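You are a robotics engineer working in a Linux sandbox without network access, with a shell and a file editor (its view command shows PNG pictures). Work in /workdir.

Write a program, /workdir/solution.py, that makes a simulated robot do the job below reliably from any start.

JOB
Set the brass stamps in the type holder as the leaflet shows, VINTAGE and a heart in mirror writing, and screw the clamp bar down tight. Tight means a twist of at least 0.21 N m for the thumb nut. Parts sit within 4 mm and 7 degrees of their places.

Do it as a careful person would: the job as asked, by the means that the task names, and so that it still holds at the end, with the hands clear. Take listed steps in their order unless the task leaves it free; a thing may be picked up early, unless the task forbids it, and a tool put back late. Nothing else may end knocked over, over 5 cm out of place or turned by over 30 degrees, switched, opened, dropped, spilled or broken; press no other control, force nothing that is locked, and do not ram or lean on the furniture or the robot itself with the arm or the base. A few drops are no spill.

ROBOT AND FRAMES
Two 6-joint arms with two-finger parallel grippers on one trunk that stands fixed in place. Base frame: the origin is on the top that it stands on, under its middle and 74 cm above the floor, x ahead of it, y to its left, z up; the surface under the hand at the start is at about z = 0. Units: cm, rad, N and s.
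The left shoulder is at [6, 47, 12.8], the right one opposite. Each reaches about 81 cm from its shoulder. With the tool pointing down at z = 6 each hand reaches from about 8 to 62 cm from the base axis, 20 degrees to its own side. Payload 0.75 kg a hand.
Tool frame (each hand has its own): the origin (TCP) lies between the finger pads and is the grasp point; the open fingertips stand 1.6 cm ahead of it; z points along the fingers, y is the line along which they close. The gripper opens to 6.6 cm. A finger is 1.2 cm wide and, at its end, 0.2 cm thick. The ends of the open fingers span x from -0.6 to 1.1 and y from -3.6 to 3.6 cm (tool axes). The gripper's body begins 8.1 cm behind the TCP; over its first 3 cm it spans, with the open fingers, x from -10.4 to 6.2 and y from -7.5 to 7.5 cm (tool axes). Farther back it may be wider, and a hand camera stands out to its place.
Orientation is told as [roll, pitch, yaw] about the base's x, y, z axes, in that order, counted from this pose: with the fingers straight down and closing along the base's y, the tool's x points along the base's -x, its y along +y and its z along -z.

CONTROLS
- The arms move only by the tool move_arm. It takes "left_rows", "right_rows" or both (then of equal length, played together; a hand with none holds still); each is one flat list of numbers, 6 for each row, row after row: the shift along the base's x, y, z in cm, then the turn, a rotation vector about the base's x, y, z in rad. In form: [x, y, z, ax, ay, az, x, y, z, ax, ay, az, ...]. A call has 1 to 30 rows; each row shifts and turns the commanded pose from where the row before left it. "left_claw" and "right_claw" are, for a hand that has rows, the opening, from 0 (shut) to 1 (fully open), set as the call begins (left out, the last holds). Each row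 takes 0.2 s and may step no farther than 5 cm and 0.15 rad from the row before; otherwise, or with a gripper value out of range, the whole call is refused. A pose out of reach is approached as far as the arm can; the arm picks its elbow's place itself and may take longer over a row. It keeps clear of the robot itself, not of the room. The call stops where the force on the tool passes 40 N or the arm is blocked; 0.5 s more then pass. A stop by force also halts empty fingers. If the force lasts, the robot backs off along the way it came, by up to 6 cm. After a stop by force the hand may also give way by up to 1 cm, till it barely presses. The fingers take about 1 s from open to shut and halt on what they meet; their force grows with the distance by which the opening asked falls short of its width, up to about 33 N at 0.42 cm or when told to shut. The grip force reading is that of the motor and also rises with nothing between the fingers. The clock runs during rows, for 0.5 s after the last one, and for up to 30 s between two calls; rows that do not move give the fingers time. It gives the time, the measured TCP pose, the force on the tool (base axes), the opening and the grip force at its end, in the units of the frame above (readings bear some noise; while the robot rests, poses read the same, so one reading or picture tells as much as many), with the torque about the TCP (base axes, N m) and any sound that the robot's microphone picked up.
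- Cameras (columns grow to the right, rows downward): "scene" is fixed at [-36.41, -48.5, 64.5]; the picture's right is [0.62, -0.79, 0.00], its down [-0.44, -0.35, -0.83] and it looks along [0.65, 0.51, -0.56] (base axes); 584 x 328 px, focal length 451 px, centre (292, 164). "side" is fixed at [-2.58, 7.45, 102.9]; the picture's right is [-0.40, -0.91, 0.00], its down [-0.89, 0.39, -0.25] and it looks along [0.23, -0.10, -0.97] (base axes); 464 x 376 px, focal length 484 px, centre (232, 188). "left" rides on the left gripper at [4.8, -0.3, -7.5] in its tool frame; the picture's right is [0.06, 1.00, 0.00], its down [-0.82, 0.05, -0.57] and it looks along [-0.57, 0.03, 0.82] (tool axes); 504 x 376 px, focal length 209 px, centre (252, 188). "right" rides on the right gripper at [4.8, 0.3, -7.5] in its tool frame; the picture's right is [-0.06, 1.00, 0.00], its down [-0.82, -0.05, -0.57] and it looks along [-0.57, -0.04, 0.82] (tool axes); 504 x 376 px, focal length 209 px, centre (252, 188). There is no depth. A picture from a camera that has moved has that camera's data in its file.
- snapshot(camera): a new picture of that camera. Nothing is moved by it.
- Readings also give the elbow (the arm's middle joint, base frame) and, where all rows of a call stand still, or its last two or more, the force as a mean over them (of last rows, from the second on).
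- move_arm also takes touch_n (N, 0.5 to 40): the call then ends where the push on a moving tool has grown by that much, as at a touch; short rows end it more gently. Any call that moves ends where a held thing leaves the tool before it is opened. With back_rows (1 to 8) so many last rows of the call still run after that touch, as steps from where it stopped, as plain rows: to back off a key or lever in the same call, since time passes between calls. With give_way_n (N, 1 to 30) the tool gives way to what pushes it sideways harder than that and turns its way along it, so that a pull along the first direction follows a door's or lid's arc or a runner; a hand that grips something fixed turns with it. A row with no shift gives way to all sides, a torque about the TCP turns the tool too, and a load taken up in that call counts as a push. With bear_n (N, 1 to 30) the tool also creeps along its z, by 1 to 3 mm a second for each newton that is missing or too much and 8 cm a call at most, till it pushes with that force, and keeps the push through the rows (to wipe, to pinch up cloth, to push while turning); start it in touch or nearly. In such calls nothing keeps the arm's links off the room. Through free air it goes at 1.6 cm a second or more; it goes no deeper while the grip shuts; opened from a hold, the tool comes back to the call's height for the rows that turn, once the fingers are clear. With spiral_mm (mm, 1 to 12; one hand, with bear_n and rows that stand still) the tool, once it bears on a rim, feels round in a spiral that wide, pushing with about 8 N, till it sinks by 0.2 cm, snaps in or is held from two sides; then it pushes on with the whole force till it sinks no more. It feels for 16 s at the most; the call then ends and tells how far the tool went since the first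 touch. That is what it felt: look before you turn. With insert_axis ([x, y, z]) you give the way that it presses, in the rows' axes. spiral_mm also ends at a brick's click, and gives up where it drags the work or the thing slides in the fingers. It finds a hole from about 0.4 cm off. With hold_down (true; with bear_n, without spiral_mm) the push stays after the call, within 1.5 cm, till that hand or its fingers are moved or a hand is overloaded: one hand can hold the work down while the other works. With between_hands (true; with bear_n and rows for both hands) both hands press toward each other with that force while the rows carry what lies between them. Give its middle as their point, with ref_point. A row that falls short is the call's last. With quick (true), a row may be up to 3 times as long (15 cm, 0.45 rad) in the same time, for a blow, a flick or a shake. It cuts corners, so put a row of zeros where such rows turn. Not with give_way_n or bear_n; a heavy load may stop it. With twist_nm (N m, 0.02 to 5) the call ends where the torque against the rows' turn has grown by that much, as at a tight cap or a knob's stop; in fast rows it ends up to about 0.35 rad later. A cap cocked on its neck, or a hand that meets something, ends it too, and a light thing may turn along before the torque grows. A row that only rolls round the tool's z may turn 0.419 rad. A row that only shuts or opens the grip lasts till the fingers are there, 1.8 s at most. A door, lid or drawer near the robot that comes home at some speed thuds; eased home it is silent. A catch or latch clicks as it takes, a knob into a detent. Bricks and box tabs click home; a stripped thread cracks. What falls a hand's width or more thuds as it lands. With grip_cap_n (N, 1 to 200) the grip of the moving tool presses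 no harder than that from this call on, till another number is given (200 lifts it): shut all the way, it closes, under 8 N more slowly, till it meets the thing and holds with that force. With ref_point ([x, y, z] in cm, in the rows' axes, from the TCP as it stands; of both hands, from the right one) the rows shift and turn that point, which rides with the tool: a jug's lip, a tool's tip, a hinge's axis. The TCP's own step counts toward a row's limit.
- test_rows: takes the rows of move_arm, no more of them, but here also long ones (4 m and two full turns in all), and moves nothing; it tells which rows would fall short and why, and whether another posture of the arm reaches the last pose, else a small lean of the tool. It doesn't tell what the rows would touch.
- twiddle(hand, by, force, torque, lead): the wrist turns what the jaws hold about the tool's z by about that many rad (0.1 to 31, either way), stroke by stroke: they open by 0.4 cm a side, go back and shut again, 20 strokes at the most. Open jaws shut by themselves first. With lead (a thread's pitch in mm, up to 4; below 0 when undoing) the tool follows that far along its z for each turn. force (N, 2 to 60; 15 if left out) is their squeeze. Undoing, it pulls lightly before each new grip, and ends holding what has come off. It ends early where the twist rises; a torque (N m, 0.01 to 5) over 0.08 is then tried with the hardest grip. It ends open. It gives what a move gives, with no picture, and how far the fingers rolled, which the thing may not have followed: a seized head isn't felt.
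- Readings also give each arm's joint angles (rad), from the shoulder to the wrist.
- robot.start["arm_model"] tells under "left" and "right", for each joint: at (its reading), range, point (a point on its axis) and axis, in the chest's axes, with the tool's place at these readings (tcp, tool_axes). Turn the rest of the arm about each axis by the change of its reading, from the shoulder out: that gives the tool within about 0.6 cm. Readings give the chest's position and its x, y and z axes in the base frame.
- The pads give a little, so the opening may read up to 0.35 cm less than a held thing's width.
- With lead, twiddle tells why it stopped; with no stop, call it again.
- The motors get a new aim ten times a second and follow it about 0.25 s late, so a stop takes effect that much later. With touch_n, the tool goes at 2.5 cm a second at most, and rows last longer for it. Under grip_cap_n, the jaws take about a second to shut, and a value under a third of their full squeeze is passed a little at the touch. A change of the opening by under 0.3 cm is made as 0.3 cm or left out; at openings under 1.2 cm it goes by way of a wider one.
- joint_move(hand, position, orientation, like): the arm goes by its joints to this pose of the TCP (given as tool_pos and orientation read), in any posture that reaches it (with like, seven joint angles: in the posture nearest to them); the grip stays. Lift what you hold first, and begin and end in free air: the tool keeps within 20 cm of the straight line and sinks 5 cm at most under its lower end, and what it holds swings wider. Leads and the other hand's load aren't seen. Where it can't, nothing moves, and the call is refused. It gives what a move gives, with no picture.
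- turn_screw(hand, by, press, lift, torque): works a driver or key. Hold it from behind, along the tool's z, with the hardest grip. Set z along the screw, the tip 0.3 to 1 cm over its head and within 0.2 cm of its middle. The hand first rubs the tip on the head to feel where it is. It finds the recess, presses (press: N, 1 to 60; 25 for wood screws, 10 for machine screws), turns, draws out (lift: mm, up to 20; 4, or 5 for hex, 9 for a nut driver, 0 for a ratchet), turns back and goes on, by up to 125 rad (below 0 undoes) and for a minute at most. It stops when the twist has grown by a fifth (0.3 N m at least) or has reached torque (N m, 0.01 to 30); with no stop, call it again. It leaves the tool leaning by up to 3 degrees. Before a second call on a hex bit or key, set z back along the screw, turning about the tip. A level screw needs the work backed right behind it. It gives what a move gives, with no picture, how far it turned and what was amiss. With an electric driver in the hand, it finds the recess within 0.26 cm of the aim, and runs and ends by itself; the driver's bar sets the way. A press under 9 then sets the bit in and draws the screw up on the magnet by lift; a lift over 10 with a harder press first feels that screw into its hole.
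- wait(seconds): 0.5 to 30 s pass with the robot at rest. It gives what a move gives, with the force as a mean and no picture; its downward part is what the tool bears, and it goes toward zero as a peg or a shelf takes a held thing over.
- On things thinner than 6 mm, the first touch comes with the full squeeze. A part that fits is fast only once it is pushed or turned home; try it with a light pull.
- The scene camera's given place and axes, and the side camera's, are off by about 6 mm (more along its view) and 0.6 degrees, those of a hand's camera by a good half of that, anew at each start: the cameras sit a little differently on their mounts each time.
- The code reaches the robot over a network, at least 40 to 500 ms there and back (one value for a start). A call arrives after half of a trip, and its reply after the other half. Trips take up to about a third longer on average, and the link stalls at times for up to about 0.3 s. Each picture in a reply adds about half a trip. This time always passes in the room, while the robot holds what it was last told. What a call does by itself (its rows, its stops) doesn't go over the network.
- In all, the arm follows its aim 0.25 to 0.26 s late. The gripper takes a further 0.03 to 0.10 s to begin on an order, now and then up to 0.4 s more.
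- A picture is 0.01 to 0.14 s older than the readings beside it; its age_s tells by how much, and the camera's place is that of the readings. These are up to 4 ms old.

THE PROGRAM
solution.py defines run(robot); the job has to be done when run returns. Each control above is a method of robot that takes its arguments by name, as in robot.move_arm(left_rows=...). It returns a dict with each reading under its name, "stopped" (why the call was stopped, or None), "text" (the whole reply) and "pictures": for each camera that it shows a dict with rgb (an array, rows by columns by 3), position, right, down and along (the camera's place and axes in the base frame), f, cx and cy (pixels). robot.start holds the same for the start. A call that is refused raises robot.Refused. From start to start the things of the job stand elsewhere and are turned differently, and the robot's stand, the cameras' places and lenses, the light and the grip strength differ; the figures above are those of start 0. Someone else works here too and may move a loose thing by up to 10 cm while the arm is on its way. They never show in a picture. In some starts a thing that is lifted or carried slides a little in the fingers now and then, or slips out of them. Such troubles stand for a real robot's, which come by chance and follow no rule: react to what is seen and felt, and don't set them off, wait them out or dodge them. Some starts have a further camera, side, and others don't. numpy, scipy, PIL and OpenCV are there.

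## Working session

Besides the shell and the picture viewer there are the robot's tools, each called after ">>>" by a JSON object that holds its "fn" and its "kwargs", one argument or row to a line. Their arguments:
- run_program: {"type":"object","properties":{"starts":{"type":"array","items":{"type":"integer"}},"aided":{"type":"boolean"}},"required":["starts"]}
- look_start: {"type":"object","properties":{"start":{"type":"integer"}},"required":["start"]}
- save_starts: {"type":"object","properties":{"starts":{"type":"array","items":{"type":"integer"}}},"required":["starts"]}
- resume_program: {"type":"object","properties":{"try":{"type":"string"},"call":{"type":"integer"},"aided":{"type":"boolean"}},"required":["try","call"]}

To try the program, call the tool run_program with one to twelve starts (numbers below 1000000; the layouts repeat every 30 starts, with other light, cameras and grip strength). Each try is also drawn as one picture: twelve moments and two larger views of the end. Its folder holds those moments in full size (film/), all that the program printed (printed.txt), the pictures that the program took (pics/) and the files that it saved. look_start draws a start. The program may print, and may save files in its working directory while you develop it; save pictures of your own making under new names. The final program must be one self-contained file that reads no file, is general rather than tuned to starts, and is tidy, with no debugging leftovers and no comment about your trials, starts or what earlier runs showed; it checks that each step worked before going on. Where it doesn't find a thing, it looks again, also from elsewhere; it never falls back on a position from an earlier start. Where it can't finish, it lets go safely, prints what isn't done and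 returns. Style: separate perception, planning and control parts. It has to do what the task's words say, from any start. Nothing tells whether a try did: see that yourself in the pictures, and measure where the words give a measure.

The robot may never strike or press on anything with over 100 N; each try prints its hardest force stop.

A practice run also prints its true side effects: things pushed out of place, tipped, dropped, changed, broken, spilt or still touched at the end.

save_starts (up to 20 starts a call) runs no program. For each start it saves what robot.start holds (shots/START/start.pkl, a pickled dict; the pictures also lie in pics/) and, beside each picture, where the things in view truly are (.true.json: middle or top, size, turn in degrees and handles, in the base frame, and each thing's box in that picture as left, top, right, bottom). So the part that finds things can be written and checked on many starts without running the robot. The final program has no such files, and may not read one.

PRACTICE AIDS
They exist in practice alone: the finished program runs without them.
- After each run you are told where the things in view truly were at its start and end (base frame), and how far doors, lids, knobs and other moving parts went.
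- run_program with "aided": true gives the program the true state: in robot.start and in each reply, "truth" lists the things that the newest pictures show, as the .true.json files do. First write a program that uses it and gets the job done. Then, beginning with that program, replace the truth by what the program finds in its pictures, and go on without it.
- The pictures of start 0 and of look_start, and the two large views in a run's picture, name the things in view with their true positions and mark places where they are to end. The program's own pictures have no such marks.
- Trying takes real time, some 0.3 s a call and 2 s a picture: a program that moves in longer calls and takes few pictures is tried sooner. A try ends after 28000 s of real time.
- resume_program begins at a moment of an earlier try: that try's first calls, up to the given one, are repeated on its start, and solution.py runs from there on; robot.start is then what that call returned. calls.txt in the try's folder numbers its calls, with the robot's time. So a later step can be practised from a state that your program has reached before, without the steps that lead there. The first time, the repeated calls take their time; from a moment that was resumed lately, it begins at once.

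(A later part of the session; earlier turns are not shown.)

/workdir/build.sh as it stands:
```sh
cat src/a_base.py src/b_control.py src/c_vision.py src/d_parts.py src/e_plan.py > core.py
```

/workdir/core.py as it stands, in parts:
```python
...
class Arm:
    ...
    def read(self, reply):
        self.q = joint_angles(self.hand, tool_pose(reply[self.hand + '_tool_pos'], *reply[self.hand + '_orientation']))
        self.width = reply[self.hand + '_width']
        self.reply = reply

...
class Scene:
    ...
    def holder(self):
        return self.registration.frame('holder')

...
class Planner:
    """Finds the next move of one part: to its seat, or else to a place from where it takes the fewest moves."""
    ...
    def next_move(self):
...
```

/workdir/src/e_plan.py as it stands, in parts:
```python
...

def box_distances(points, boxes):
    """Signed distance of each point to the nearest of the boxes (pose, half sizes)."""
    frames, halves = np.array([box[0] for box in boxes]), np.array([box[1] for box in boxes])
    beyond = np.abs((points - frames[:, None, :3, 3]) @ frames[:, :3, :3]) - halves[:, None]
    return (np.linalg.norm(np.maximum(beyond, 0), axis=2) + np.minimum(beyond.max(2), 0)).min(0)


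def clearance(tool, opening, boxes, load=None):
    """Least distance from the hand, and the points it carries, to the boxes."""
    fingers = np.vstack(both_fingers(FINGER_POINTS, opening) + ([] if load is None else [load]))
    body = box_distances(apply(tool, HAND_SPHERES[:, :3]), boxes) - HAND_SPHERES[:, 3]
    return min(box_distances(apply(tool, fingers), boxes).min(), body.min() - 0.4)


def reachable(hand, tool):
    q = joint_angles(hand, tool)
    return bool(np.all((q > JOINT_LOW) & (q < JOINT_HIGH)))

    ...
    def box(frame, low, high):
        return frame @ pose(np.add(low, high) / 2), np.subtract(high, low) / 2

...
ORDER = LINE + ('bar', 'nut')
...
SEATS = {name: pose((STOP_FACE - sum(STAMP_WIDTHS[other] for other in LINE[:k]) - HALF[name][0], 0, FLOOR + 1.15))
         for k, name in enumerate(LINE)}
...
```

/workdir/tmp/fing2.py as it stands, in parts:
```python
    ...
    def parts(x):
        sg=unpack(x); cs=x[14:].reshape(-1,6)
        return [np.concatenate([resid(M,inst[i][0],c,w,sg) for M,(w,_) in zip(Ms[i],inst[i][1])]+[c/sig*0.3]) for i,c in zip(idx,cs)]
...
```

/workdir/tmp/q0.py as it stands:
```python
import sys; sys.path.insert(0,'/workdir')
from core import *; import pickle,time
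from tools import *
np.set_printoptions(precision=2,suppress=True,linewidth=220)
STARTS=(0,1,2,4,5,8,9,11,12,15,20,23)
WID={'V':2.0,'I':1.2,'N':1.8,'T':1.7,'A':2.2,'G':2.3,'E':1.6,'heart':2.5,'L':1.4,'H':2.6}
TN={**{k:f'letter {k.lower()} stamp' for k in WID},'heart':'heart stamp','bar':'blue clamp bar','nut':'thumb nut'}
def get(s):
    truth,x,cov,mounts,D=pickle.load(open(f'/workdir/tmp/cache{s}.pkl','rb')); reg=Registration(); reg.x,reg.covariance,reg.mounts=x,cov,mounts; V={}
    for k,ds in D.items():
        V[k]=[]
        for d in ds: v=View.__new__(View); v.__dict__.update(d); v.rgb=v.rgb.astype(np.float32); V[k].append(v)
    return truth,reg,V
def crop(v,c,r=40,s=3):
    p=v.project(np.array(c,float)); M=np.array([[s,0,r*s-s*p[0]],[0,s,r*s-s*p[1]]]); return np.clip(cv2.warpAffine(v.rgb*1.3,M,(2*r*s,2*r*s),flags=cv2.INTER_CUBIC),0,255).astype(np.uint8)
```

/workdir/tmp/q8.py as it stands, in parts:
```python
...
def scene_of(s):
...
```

```bash
cd /workdir && cat src/x_mech.py src/x_nut.py devlog.py tools.py
```

```text
SURVEY = [(16, 32, 18, 0, 0), (26, 34, 18, 0, 0), (28, 32, 18, -0.35, 0), (30, 32, 18, -0.65, 0),
          (30, 10, 18, -0.65, 0), (28, 12, 18, -0.35, 0), (25, 8, 18, 0, 0), (16, 11, 18, 0, 0),
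          (24, 6, 15, 0, -1.5), (26, 20, 15, -0.3, -1.5), (24, 24, 15, 0, 1.5), (26, 8, 15, -0.2, 1.5)]
W={'V':2.0,'I':1.2,'N':1.8,'T':1.7,'A':2.2,'G':2.3,'E':1.6,'heart':2.5,'L':1.4,'H':2.6}
HALF={**{k:np.array([w/2,1.1,1.15]) for k,w in W.items()},'bar':np.array([3.55,1.1,.5]),'nut':np.array([1.5,1.5,.6])}
TN={**{k:f'letter {k.lower()} stamp' for k in W},'heart':'heart stamp','bar':'blue clamp bar','nut':'thumb nut'}
np.set_printoptions(precision=2,suppress=True,linewidth=200)
def mech(robot):
    arms={h:Arm(robot,h) for h in SIDE}; reg=Registration(); gain={}; truth={t['name']:t for t in robot.start['truth']}
    boxes=[(flat_pose(truth['type board']['centre'][0]+24.8,0,0,0)@pose(rotation=rot(.35*Y)),np.array([9.5,28,40]))]
    def true(h): return forward(h,arms[h].q+reg.offsets(h))
    def move(h,T,**kw):
        a=arms[h]; return a.follow(joint_path(h,a.q,joint_angles(h,T)-reg.offsets(h)),**kw)
    def travel(h,T,opening=None):
        a=arms[h]; o=reg.offsets(h); return a.follow([q-o for q in route(h,a.q+o,joint_angles(h,T),6.6,boxes)],opening)
    def settle(h,T,tol,w=np.diag([1,1,.3])):
        for k in range(6):
            d=difference(true(h),T)
            if np.linalg.norm(w@d[:3])<tol and np.linalg.norm(d[3:])<0.02: break
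            move(h,T)
        print('     settle',k,difference(true(h),T)[:3]*10)
    def snap(h,tag,absorb=True):
        a=arms[h]; robot.note=(tag,h,a.q.copy(),a.width); r=robot.snapshot(camera=h); robot.note=None
        truth.update({t['name']:t for t in r['truth']}); v=View(r['pictures'][h],h,a.q,a.width)
        if absorb: v.mask_fingers(reg.mounts[h]); v.rgb*=gain[h]; reg.loosen('holder',.15); reg.absorb([v],(8,5,3,2,2)); print('     look',tag,v.support,reg.x[21:24],v.error*[10,10,10,1e3,1e3,1e3])
        return v
    park=lambda h:travel(h,tool_pose((26,46*SIDE[h],20)))
    for h in SIDE: move(h,tool_pose((26,46*SIDE[h],20)))
    sv=[]
    for h,s in SIDE.items():
        a=arms[h]; move(h,tool_pose((32,46*s,10),0,0.35)); fv=[]
        for w in (6.6,3.6,1.5): a.grip(w); fv.append(snap(h,'finger',False))
        reg.mounts[h]=find_mount(h,fv); move(h,tool_pose((26,25*s,18)),opening=6.6)
        for x,y,z,pitch,yaw in SURVEY: move(h,tool_pose((x,y*s,z),0,pitch,yaw*s)); sv.append(snap(h,'survey',False))
        move(h,tool_pose((26,20*s,18))); move(h,tool_pose((26,46*s,20)))
    for v in sv: v.mask_fingers(reg.mounts[v.hand]); reg.place(v)
    places,col=top_view(sv,MAT_LEVEL+0.5); reg.x[18:21]=find_board(places,col)
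    inside=(np.abs(apply(inverse(reg.frame('board')),places)[...,:2])<MAT_HALF-2).all(2)
    for h in SIDE:
        c=top_view([v for v in sv if v.hand==h],MAT_LEVEL)[1][inside]; gain[h]=(70/np.median(c[~np.isnan(c[:,0])],0)).astype(np.float32)
    for v in sv: v.rgb*=gain[v.hand]
    reg.x[21:24]=find_holder(*top_view(sv,MAT_LEVEL+PLATE_TOP)); reg.absorb(sv,(24,24,16,16,10,10,6,6,4,3,2,2))
    tp=lambda n:flat_pose(*truth[n]['centre'],np.radians(truth[n]['yaw']))
    G=flat_pose(*reg.x[21:23],0,reg.x[23])@inverse(pose(tp('type holder')[:3,3]*[1,1,0],tp('type holder')[:3,:3]))
    print('gauge',G[:3,3],yaw_of(G))
    def part(n):
        P=G@tp(TN[n]); P[2,3]=MAT_LEVEL+HALF[n][2]; return P
    def rel(n):
        R=inverse(tp('type holder'))@tp(TN[n]); return np.r_[R[:2,3],truth[TN[n]]['centre'][2]-MAT_LEVEL,np.degrees(yaw_of(R)),truth[TN[n]]['tilt']]
    active=[None]
    def use(h):
        if active[0] not in (None,h): park(active[0])
        active[0]=h
    def pick(h,n,g,opening):
        use(h); a=arms[h]; travel(h,hovering(part(n)@g),opening); snap(h,'pre '+n)
        T=part(n)@g; move(h,backed_off(T,2.2)); settle(h,backed_off(T,2.2),.12); move(h,T,pace=1.5); settle(h,T,.15,np.eye(3))
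        snap(h,'around '+n,False); a.grip(0); print(n,h,'grip',a.width,a.reply[h+'_grasp_force']); held=inverse(true(h))@part(n)
        snap(h,'closed '+n,False); move(h,hovering(T),free=False); snap(h,'held '+n,False)
        want=inverse(g); held=pose((held[0,3],0,held[2,3]),want[:3,:3]); print('     held',held[:3,3],want[:3,3]); return held
    def release(h,opening):
        arms[h].grip(opening); move(h,hovering(true(h)))
    def fetch(n,goal,grasps,opening):
        for rnd in range(2):
            H=reg.frame('holder')
            for h in sorted(SIDE,key=lambda h:h!=active[0]):
                for g in grasps:
                    if all(reachable(h,T) and reachable(h,hovering(T)) and clearance(T,3,boxes)>0 for T in (part(n)@g,H@goal@g)): return h,pick(h,n,g,opening)
            others=np.array([part(m)[:2,3] for m in TN if m!=n]+[apply(H,(x,0,0))[:2] for x in range(-16,17,2)]); B=reg.frame('board')
            spots=[apply(B,(u,v,0)) for u in range(-28,29) for v in range(-11,12)]
            spot=min((p for p in spots if np.linalg.norm(others-p[:2],axis=1).min()>6),key=lambda p:abs(p[1])+.3*p[0])
            P=pose(spot+HALF[n][2]*Z,(H@goal)[:3,:3]); print('relay',n,spot)
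            h,g=next((h,g) for h in SIDE for g in grasps if all(reachable(h,T) and reachable(h,hovering(T)) for T in (part(n)@g,P@g)))
            held=pick(h,n,g,opening); T=P@inverse(held); travel(h,hovering(T)); move(h,backed_off(T,1)); move(h,T,free=False); release(h,opening); snap(h,'relayed '+n)
    rear=STOP_FACE
    for n in 'V I N T A G E heart'.split():
        w=W[n]; goal=pose((rear-w/2,0,PLATE_TOP+1.15)); rear-=w
        h,held=fetch(n,goal,[grasp_pose(np.array([min(0,w/2-.95),0,.1]),s*Y,-Z) for s in (1,-1)],4.0)
        at=lambda dx,dz:reg.frame('holder')@shifted(goal,(dx,0,dz))@inverse(held)
        travel(h,hovering(at(-.45,0))); snap(h,'over '+n); move(h,at(-.45,2.2)); move(h,at(-.45,1.3)); settle(h,at(-.45,1.3),.08,np.diag([.5,1,.3])@reg.frame('holder')[:3,:3].T)
        snap(h,'low '+n); loc=lambda:(inverse(reg.frame('holder')@goal)@true(h)@held)[:3,3]*10
        move(h,at(-.45,0.03),free=False); print('     down',loc(),arms[h].reply[h+'_wrist_force'])
        move(h,at(.1,0.03),free=False); print('     slid',loc(),arms[h].reply[h+'_wrist_force']); snap(h,'slid '+n)
        release(h,3.4); snap(h,'set '+n); print(n,'set at',rel(n),'want',goal[:3,3],'holder',truth['type holder']['centre'],truth['type holder']['yaw'])
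    goal=pose((-5.6+1.45,0,PLATE_TOP+.5)); h,held=fetch('bar',goal,[grasp_pose(np.array([-.5,0,-.3]),s*Y,-Z) for s in (1,-1)],4.0)
    at=lambda dz:reg.frame('holder')@shifted(goal,(0,0,dz))@inverse(held); loc=lambda:(inverse(reg.frame('holder')@goal)@true(h)@held)[:3,3]*10
    travel(h,hovering(at(0))); snap(h,'over bar'); move(h,at(3)); move(h,at(2.05)); settle(h,at(2.05),.06); snap(h,'low bar')
    move(h,at(1),free=False); print('     down',loc()); move(h,at(0),free=False); print('     down',loc()); snap(h,'down bar'); release(h,3.4); snap(h,'set bar'); print('bar',rel('bar'))
    goal=pose((-5.6,0,3.05+.6)); gs=[grasp_pose(np.array([0,0,-.35])+.27*np.cross(rot(a*Z)@Y,-Z),rot(a*Z)@Y,-Z) for a in np.arange(0,6.2,.785)]
    h,held=fetch('nut',goal,gs,4.8)
    travel(h,hovering(at(0))); snap(h,'over nut'); move(h,at(1.3)); move(h,at(.35)); settle(h,at(.35),.06); snap(h,'low nut')
    move(h,at(-.25),free=False); print('     down',loc()); snap(h,'down nut'); print('nut',rel('nut'))
    for k in range(3):
        r=robot.twiddle(hand=h,by=25,force=20,torque=0.28,lead=1.25); print(r['text']); arms[h].read(r); arms[h].lose_command(); snap(h,'twiddled'); print('nut',rel('nut'),loc(),truth['type holder'])
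        if r['stopped']: break
    release(h,5); snap(h,'end'); park(h)
def run(robot):
    import sys; sys.path.insert(0,'/workdir')
    from devlog import Logged
    robot=Logged(robot)
    try: mech(robot)
    finally: robot.dump()
np.set_printoptions(precision=2,suppress=True,linewidth=200)
def run(robot):
    h='left'; a=Arm(robot,h); a.command=CMD; home=forward(h,a.q)
    def say(tag,r=None):
        t={t['name']:t for t in robot.snapshot(camera=h)['truth']}; e=a.reply
        cq=joint_angles(h,a.command)
        print(tag,r or '','q6 %.3f lag %.3f'%(a.q[5],cq[5]-a.q[5]),(forward(h,a.q)[:3,3]-home[:3,3])*10,'F',e[h+'_wrist_force'],'Tz',e[h+'_torque'][2],'w',a.width,'nut',t['thumb nut']['centre'],t['thumb nut']['yaw'],'holder',t['type holder']['centre'][:2],t['type holder']['yaw'],[l for l in e['text'].split(chr(10)) if 'sound' in l or 'hear' in l])
    def roll(q6,drop,step,**kw):
        q=joint_angles(h,shifted(home,-drop*Z)); q[5]=q6; n=math.ceil(abs(q6-a.q[5])/step); q0=a.q.copy()
        return a.follow([q0+(q-q0)*k/n for k in range(1,n+1)],free=False,**kw)
    drop=0; tight=False
    for k in range(9):
        d=(2.6-a.q[5])/6.28*.125; drop=min(drop+d,.55)
        if k<4: roll(2.6,drop+.05,.13)
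        else:
            while a.q[5]<2.6 and not tight:
                a.send([np.r_[0,0,-.003,a.command[:3,2]*.14]]+[np.zeros(6)]); tight=a.reply[h+'_torque'][2]>.18
        say('stroke')
        if tight: break
        a.grip(3.9); roll(-2.8,drop,.13); a.grip(0)
    if a.q[5]>2: a.grip(3.9); roll(-1,drop,.13); a.grip(0); say('regrip')
    for k in range(12):
        r=a.send([np.r_[0,0,0,a.command[:3,2]*.05]]+[np.zeros(6)]*3); say('step',r)
"""dev only: logging wrapper + replay"""
import pickle, time, numpy as np
class Logged:
    def __init__(s,robot):
        s.r=robot; s.start=robot.start; s.Refused=robot.Refused; s.log=[]; s.note=None
    def __getattr__(s,name):
        f=getattr(s.r,name)
        def call(**kw):
            r=f(**kw); e=dict(r)
            if e.get('pictures'): e['pictures']={k:{a:b for a,b in v.items() if a!='rgb'} for k,v in e['pictures'].items()}
            s.log.append((name,kw,e,s.note)); return r
        return call
    def dump(s,extra=None): pickle.dump((s.start,s.log,extra),open('log.pkl','wb'))
def load_log(folder):
    from PIL import Image
    start,log,extra=pickle.load(open(folder+'/log.pkl','rb'))
    import glob,os
    files=sorted((f for f in glob.glob(folder+'/pics/*.png') if not os.path.basename(f).startswith('000')),key=lambda f:int(os.path.basename(f).split('_')[0]))
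    it=iter(files)
    for i,(name,kw,e,note) in enumerate(log):
        for k,v in (e.get('pictures') or {}).items():
            f=next(it); assert f.endswith(k+'.png'); v['rgb']=np.array(Image.open(f).convert('RGB')); v['file']=f
    return start,log,extra
class End(BaseException): pass
class Replay:
    Refused=RuntimeError
    def __init__(s,folder,stop=None):
        s.start,s.log,s.extra=load_log(folder); s.i=0; s.stop=stop
    def __getattr__(s,name):
        def call(**kw):
            if s.i>=len(s.log) or (s.stop and s.i>=s.stop): raise End('end')
            n,k,e,_=s.log[s.i]
            if n!=name: raise End(f'diverged at {s.i+1}: log {n}, asked {name}')
            s.i+=1; return e
        return call
import numpy as np, cv2, pickle, json
from PIL import Image
def up(im, s=2, interp=cv2.INTER_CUBIC):
    return cv2.resize(im,None,fx=s,fy=s,interpolation=interp)
def save(p, im): Image.fromarray(np.clip(im,0,255).astype(np.uint8)).save(p)
def load(p): return np.array(Image.open(p).convert('RGB'))
def grid(ims, n):
    h=max(i.shape[0] for i in ims); w=max(i.shape[1] for i in ims)
    rows=(len(ims)+n-1)//n
    out=np.zeros((rows*h,n*w,3),np.uint8)
    for k,i in enumerate(ims):
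        if i.ndim==2: i=np.dstack([i]*3)
        out[k//n*h:k//n*h+i.shape[0],k%n*w:k%n*w+i.shape[1]]=i
    return out
```

```bash
cd /workdir && sed -i 's/stretches += \[list(rolls)\] \* free/stretches += [list(rolls)] if free else []/' src/e_plan.py && sh build.sh && timeout 550 python tmp/q8.py 0 1 2 3 4 5 8 11 12 15 20 23
```

```text
0 V:L>@30,4 R | I:R | N:R | T:R | A:R | G:R | E:R | heart:L | bar:!L37 | nut:L24>29@31,0 L 3s
1 V:L>@30,0 R | I:R | N:R | T:R | A:R10>10@30,0 R | G:R | E:R | heart:R | bar:L22 | nut:L32 2s
2 V:R20[4s]>20@24,-23 R | I:R | N:R | T:R | A:R | G:R | E:R | heart:L | bar:L | nut:L27 5s
3 V:L>@14,0 R | I:R | N:R | T:L | A:L | G:R | E:R | heart:R10>10@35,-1 L | bar:L | nut:R[29s]>@14,0 L 32s
4 V:L>@25,-7 R | I:R20[9s]>20@25,-11 R30>49@25,-11 R | N:R | T:L | A:R>@27,-2 L | G:R | E:R | heart:L | bar:L | nut:L 12s
5 V:L | I:R>@25,-11 R | N:R20[9s]>20@26,-7 R40>39@26,-7 R | T:L | A:R | G:R | E:L | heart:R | bar:L>@29,0 R | nut:L>@27,0 R 14s
8 V:R>@15,0 L | I:R | N:R40>50@25,18 L | T:R | A:R | G:R | E:R | heart:R | bar:L>@13,-6 R | nut:L10>21@40,-4 R 5s
11 V:R | I:R | N:R | T:R | A:R30[6s]>30@25,-13 R50>40@25,-13 R | G:R | E:R10[14s]>10@38,2 L | heart:L | bar:L | nut:L27 21s
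12 V:R>@31,0 L | I:R | N:R | T:R | A:R | G:R | E:R[8s]>@31,0 R50>40@31,0 L | heart:R>@31,0 L | bar:L | nut:L 10s
15 V:L>@30,-3 R | I:R20>20@30,-3 R | N:R | T:L | A:R40>50@25,-17 R | G:L | E:L | heart:L>@31,0 L | bar:L | nut:L 3s
20 V:R | I:R30>49@14,-6 R | N:R | T:R>@25,-22 R | A:R50>40@25,-22 R | G:R | E:R | heart:R | bar:L16 | nut:L 3s
23 V:L | I:R | N:R | T:L | A:R40>50@29,0 R | G:R>@29,0 R | E:R | heart:R | bar:L | nut:L 2s
```

```bash
cd /workdir && (timeout 500 python tmp/q8.py 6 7 9 10 13 14 16 17 18 > tmp/o1.txt & timeout 500 python tmp/q8.py 19 21 22 24 25 26 27 28 29 > tmp/o2.txt; wait; cat tmp/o1.txt tmp/o2.txt)
```

```text
6 V:R | I:R | N:R | T:L>@27,-4 R | A:R20>20@27,-4 R | G:R | E:R | heart:R | bar:L25 | nut:L 2s
7 V:L | I:R | N:R | T:R | A:R | G:R | E:R | heart:R | bar:L | nut:L 1s
9 V:R>@27,0 L | I:R>@27,0 L | N:R>@27,0 L | T:L | A:R>@27,0 L | G:L | E:R>@27,0 L | heart:L | bar:L16 | nut:L 6s
10 V:L[5s]>@34,3 R | I:R | N:R | T:R | A:R | G:R | E:L>@31,0 R | heart:R | bar:L | nut:L 7s
13 V:R | I:R | N:R | T:L | A:R | G:R | E:R | heart:R | bar:L21(2.8)>33@35,25 L | nut:L 1s
14 V:R | I:R | N:R | T:R | A:R | G:R | E:R | heart:L | bar:L | nut:L 1s
16 V:R>@15,0 R | I:R | N:R | T:R10>10@41,-4 R | A:R | G:R | E:R | heart:L | bar:L | nut:L 2s
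17 V:L | I:R | N:R | T:R | A:R | G:R | E:R | heart:L>@29,0 L | bar:L | nut:L 1s
18 V:L10>10@31,-7 R | I:R | N:R | T:L10>10@24,16 L | A:R | G:R | E:R | heart:R | bar:L | nut:L 3s
19 V:L>@35,3 R | I:R | N:R | T:R | A:R | G:R | E:R | heart:R | bar:L | nut:L 4s
21 V:R | I:R | N:R | T:R | A:R | G:R | E:L | heart:R>@14,0 L | bar:L | nut:L20>24@41,4 L 4s
22 V:R10>10@23,-27 R | I:R | N:R | T:R | A:R | G:R | E:R | heart:L | bar:L | nut:L 3s
24 V:R | I:R | N:R | T:R | A:R | G:R | E:R | heart:L | bar:L | nut:L 1s
25 V:L | I:R | N:R | T:L>@41,3 L | A:L | G:L | E:L | heart:R>@15,0 L | bar:L | nut:L 5s
26 V:R | I:R | N:R | T:R | A:R10>10@31,0 R | G:R | E:R | heart:R | bar:L | nut:L 1s
27 V:L | I:R | N:R | T:R10>10@27,-1 R | A:R | G:R | E:R | heart:L>@27,-1 R | bar:L>@30,-3 R | nut:L>@28,0 R 5s
28 V:R | I:R | N:R | T:R | A:R | G:R | E:R | heart:R | bar:L | nut:L 1s
29 V:R10>10@24,-18 R | I:R | N:R | T:L | A:R | G:R | E:R | heart:R | bar:L28 | nut:L35 1s
```

```bash
cd /workdir && cat > tmp/q9.py <<'E'
import sys; sys.path.insert(0,'/workdir/tmp')
from q8 import *
import cProfile,pstats
sc=scene_of(3)
for n in ORDER[:-1]: sc.parts[n]=sc.holder@SEATS[n]
print(sc.parts['nut'][:3,3], sc.holder[:3,3])
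p=cProfile.Profile(); p.enable(); P=Planner(sc,'nut'); m=P.next_move(); p.disable(); print(P.seat_costs, m.cost)
pstats.Stats(p).sort_stats('cumtime').print_stats(12)
E
timeout 300 python tmp/q9.py | cut -c1-150
```

```text
[ 35.4  -11.5    1.72] [26.2   6.2   1.12]
[{'left': np.float64(0.0), 'right': inf}, {'left': np.float64(0.0), 'right': inf}] 1.107645544662681
         2979147 function calls in 28.482 seconds

   Ordered by: cumulative time
   List reduced from 150 to 12 due to restriction <12>

   ncalls  tottime  percall  cumtime  percall filename:lineno(function)
        1    0.001    0.001   28.423   28.423 /workdir/core.py:1298(next_move)
     8064    0.043    0.000   28.155    0.003 /workdir/core.py:1222(access)
    30734    0.127    0.000   27.466    0.001 /workdir/core.py:1061(clearance)
        1    0.048    0.048   26.986   26.986 /workdir/core.py:1280(relay)
    61469    6.709    0.000   26.623    0.000 /workdir/core.py:1054(box_distances)
   258147   18.585    0.000   18.585    0.000 {method 'reduce' of 'numpy.ufunc' objects}
    61471    0.023    0.000   13.213    0.000 {method 'max' of 'numpy.ndarray' objects}
        1    0.001    0.001    1.433    1.433 /workdir/core.py:1275(picks)
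   168546    0.544    0.000    0.544    0.000 {built-in method numpy.array}
    22164    0.237    0.000    0.543    0.000 /workdir/core.py:106(joint_angles)
```

```bash
cd /workdir && python - <<'E'
p='src/e_plan.py'; s=open(p).read()
old=s[s.index('def box_distances'):s.index('def clearance')]
new='''def box_distances(points, boxes):
    """Signed distance of each point to the nearest of the boxes (pose, half sizes)."""
    frames, halves = np.array([box[0] for box in boxes]), np.array([box[1] for box in boxes])

    def distances(places):
        local = frames[:, :3, :3].transpose(0, 2, 1) @ (places.T - frames[:, :3, 3:])
        beyond = np.abs(local) - halves[..., None]
        return np.sqrt((np.maximum(beyond, 0) ** 2).sum(1)) + np.minimum(beyond.max(1), 0)

    middle = points.mean(0, keepdims=True)
    rough = distances(middle)[:, 0]
    near = rough <= rough.min() + 2 * np.linalg.norm(points - middle, axis=1).max()
    frames, halves = frames[near], halves[near]
    return distances(points).min(0)


'''
open(p,'w').write(s.replace(old,new))
E
sh build.sh; timeout 300 python tmp/q9.py | cut -c1-150 | head -14
```

```text
[ 35.4  -11.5    1.72] [26.2   6.2   1.12]
[{'left': np.float64(0.0), 'right': inf}, {'left': np.float64(0.0), 'right': inf}] 1.107645544662681
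         4761748 function calls in 9.560 seconds

   Ordered by: cumulative time
   List reduced from 156 to 12 due to restriction <12>

   ncalls  tottime  percall  cumtime  percall filename:lineno(function)
        1    0.000    0.000    9.531    9.531 /workdir/core.py:1307(next_move)
     8064    0.044    0.000    9.265    0.001 /workdir/core.py:1231(access)
        1    0.048    0.048    9.029    9.029 /workdir/core.py:1289(relay)
    30734    0.140    0.000    8.547    0.000 /workdir/core.py:1070(clearance)
    61469    0.574    0.000    7.684    0.000 /workdir/core.py:1054(box_distances)
   122938    4.525    0.000    5.420    0.000 /workdir/core.py:1058(distances)
```

```bash
cd /workdir && ls runs | tr '\n' ' '; echo; cut -c1-170 runs/012*/printed.txt | tail -24; grep -E "set at|slid|down" runs/008_start19/printed.txt | grep -v look | cut -c1-170; cat tmp/q7.py | tail -25
```

```text
003_start0 004_start0 004_start10 005_start0 005_start1 005_start11 005_start12 005_start15 005_start2 005_start20 005_start23 005_start4 005_start5 005_start8 005_start9 006_start0 007_start3 007_start7 008_start10 008_start19 009_start19 010_start19 011_start19 012_start19 
stroke  q6 2.606 lag 0.000 [-0.4  0.8 -0.5] F [1.5, -2.4, 3.9] Tz 0.14 w 2.83 nut [26.0, 6.0, 4.6] 101.0 holder [26.0, 0.5] -90.0 []
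stroke  q6 2.600 lag 0.006 [-1.   0.9  0. ] F [1.2, -0.9, 1.4] Tz 0.11 w 2.86 nut [26.0, 6.0, 4.5] 154.0 holder [26.0, 0.5] -90.0 []
stroke  q6 2.600 lag 0.006 [-1.4  1.2 -2.7] F [-1.6, 1.2, -0.8] Tz 0.08 w 2.9 nut [26.0, 6.0, 4.4] -156.0 holder [26.0, 0.5] -90.0 []
stroke  q6 2.596 lag 0.010 [-1.8  1.7 -3.7] F [-1.1, 3.3, 0.5] Tz 0.04 w 2.83 nut [26.0, 6.0, 4.3] -107.0 holder [26.0, 0.6] -90.0 []
stroke  q6 2.649 lag 0.005 [-1.6  1.8 -4.1] F [-0.9, 2.3, -0.2] Tz 0.1 w 2.84 nut [26.0, 6.0, 4.2] -57.0 holder [26.0, 0.6] -90.0 []
stroke  q6 2.360 lag 0.014 [-1.   0.6 -3.2] F [-0.2, 0.6, 1.1] Tz 0.32 w 2.9 nut [26.0, 6.0, 4.1] 8.0 holder [26.0, 0.5] -90.0 []
regrip  q6 -1.008 lag 0.002 [-0.5  0.6 -2.7] F [-0.1, 0.4, 0.8] Tz -0.04 w 2.83 nut [26.0, 6.0, 4.1] 8.0 holder [26.0, 0.5] -90.0 []
step  q6 -0.977 lag 0.021 [-0.6  0.6 -2.6] F [-0.6, 1.2, -0.2] Tz 0.34 w 2.83 nut [26.0, 6.0, 4.1] 6.0 holder [26.0, 0.5] -90.0 []
step  q6 -0.929 lag 0.023 [-0.6  0.6 -2.6] F [-1.1, 0.7, -0.8] Tz 0.39 w 2.83 nut [26.0, 6.0, 4.1] 5.0 holder [26.0, 0.5] -90.0 []
step  q6 -0.878 lag 0.022 [-0.9  0.7 -2.6] F [-0.8, 2.0, -0.5] Tz 0.48 w 2.83 nut [26.0, 6.0, 4.1] 4.0 holder [26.0, 0.5] -90.0 []
step  q6 -0.829 lag 0.023 [-1.   0.7 -2.6] F [-1.4, -0.8, 2.3] Tz 0.49 w 2.84 nut [26.0, 6.0, 4.1] 3.0 holder [26.0, 0.5] -90.0 []
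step  q6 -0.776 lag 0.020 [-1.3  1.  -2.5] F [-2.0, 1.3, 0.3] Tz 0.48 w 2.86 nut [26.0, 6.0, 4.1] 2.0 holder [26.0, 0.5] -90.0 []
step  q6 -0.727 lag 0.021 [-2.1  1.5 -2.6] F [-1.3, 1.2, 0.2] Tz 0.43 w 2.86 nut [26.1, 6.0, 4.1] 2.0 holder [26.0, 0.5] -90.0 []
step  q6 -0.683 lag 0.027 [-2.5  1.8 -2.6] F [-2.2, 3.9, -1.0] Tz 0.38 w 2.86 nut [26.1, 6.0, 4.1] 2.0 holder [26.0, 0.5] -90.0 []
step  q6 -0.626 lag 0.020 [-3.2  2.4 -2.7] F [-3.3, 0.8, 6.0] Tz 0.25 w 2.83 nut [26.1, 6.0, 4.1] 2.0 holder [26.0, 0.5] -90.0 []
step  q6 -0.574 lag 0.018 [-3.6  2.9 -2.7] F [-2.7, 2.4, 2.8] Tz 0.19 w 2.81 nut [26.1, 6.0, 4.1] 2.0 holder [26.1, 0.5] -90.0 []
step  q6 -0.528 lag 0.022 [-3.8  3.2 -2.7] F [-3.3, 2.5, 2.8] Tz 0.31 w 2.77 nut [26.1, 6.0, 4.1] 2.0 holder [26.1, 0.5] -90.0 []
step  q6 -0.483 lag 0.027 [-4.1  3.7 -2.7] F [-2.9, 3.5, 7.6] Tz 0.41 w 2.77 nut [26.1, 6.0, 4.1] 2.0 holder [26.1, 0.5] -90.0 []
step  q6 -0.426 lag 0.019 [-4.5  4.2 -2.4] F [-3.1, 4.7, 7.4] Tz 0.36 w 2.77 nut [26.1, 6.0, 4.1] 2.0 holder [26.1, 0.5] -90.0 []
     down [-3.23 -0.33  0.01] [-0.4, 0.7, 1.2]
     slid [ 0.48 -0.61 -0.76] [2.2, 4.2, -1.6]
V set at [13.9   0.    2.58  0.    0.  ] want [14.01  0.    2.5 ] holder [26.0, 0.5, 2.6] -90.0
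     down [-5.06 -0.31  0.95] [0.2, 0.8, 1.0]
     slid [-0.2  -0.    1.28] [1.8, 4.1, -1.7]
I set at [12.1   0.    2.58  0.    0.  ] want [12.41  0.    2.5 ] holder [26.0, 0.5, 2.6] -90.0
     down [-4.84 -0.24  0.78] [0.4, 1.1, 0.7]
     slid [ 0.51 -0.45  0.01] [0.8, 5.0, -2.0]
N set at [10.7   0.    2.58  0.    0.  ] want [10.91  0.    2.5 ] holder [26.0, 0.5, 2.6] -90.0
     down [-5.83 -1.01  0.65] [1.3, 1.1, 0.3]
     slid [-0.61 -0.71  1.19] [2.3, 4.2, -1.4]
T set at [8.9  0.   2.58 0.   0.  ] want [9.16 0.   2.5 ] holder [26.0, 0.5, 2.6] -90.0
     down [-4.84 -0.7   0.16] [-0.2, 0.1, 0.7]
     slid [-1.11 -0.3   0.58] [2.6, 5.8, -0.1]
A set at [7.1  0.   2.58 0.   0.  ] want [7.21 0.   2.5 ] holder [26.0, 0.5, 2.6] -90.0
     down [-5.19 -0.62  1.26] [0.4, 0.6, 4.1]
     slid [-2.42 -0.58  1.44] [3.1, 7.0, -1.2]
G set at [4.9  0.   2.58 0.   0.  ] want [4.96 0.   2.5 ] holder [26.0, 0.5, 2.6] -90.0
     down [-5.13 -0.54  1.34] [0.9, 0.5, 5.7]
     slid [-0.93  0.02  1.19] [1.7, 6.9, 0.3]
E set at [2.9  0.   2.58 1.   0.  ] want [3.01 0.   2.5 ] holder [26.0, 0.5, 2.6] -90.0
     down [-5.16 -0.31  1.65] [-0.2, 1.3, 6.8]
     slid [-0.72 -0.13  1.93] [2.9, 8.6, -1.9]
heart set at [0.9  0.   2.58 0.   0.  ] want [0.96 0.   2.5 ] holder [26.0, 0.5, 2.6] -90.0
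     down [0.74 0.1  9.55]
     down [ 0.16 -0.06  0.43]
     down [ 1.34 -0.27 -1.02]
    tag=note[0].split()
    if len(tag)<2: continue
    v=mk(note,e); v.mask_fingers(reg.mounts[v.hand]); v.rgb*=sc.gains[v.hand]; n=tag[1]
    if tag[0] in('pre','relayed'):
        if tag[0]=='relayed': del sc.parts[n]; ok=sc.track(v); sc.identify([v],v.on_level([252,188],1),True); print('relayed',n,n in sc.parts); continue
        ok=sc.track(v); b=sc.parts[n]; print(note[0],ok,sc.confirm(n,[v]),difference(b,sc.parts[n])*10); continue
    if tag[0]=='set':
        ok=sc.track(v); F=v.tool; G=sc.holder@last; sc.parts[n]=G; c=sc.confirm(n,[v]); t={t['name']:t for t in e['truth']}
        tp=lambda n:flat_pose(*t[n]['centre'],np.radians(t[n]['yaw'])); R=inverse(tp('type holder'))@tp(TN[n]); Q=inverse(sc.holder)@sc.parts[n]
        print('   set',ok,c,Q[:3,3],np.degrees(yaw_of(Q)).round(1),'true',R[:2,3],np.degrees(yaw_of(R)).round(1)); continue
    if tag[0] in('over','low'): ok=sc.track(v)
    else: reg.place(v)
    if tag[0]=='around': continue
    if tag[0]=='closed':
        held=inverse(v.tool)@sc.parts[n]; held[1,3]=0; held[:3,:3]=np.round(held[:3,:3]) if n!='nut' else np.diag([-1,1,-1.]); print('   geometric',held[:3,3])
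    last=resting(n,v.tool@held,MAT_LEVEL+FLOOR); last=inverse(sc.holder)@last
    v.camera=inverse(v.tool)@v.camera; sp=(.5,.02,.5,.02,.15,.02)
    F0=fit_edges(LETTER_EDGES[n] if n in WID else OUTLINES[n],held,[v],(.3,.3,.2,.1,.1),sp)[0]
    F,sup=fit_edges(STAMP_EDGES[n] if n in WID else OUTLINES[n],held,[v],(.3,.3,.2,.1,.1),sp)
    print('   %-7s'%tag[0],(difference(held,F0)*[10,10,10,57,57,57])[[0,2,4]],(difference(held,F)*[10,10,10,57,57,57])[[0,2,4]],'%.2f'%sup, '%.2f'%letter_match(n,F,[v]) if n in WID else '')
    if tag[0]=='low':
        c=F[:3,3]; im=crop(v,c,60,2); p0=v.project(c); E=STAMP_EDGES[n] if n in WID else OUTLINES[n]
        for p in v.project(apply(F,E.points[E.visible(apply(inverse(F),v.camera[:3,3]))])): cv2.circle(im,tuple(((p-p0)*2+120).round().astype(int)),0,(255,0,0),-1)
        ims.append(im)
save('tmp/a.png',up(grid(ims,5),1.5))
```

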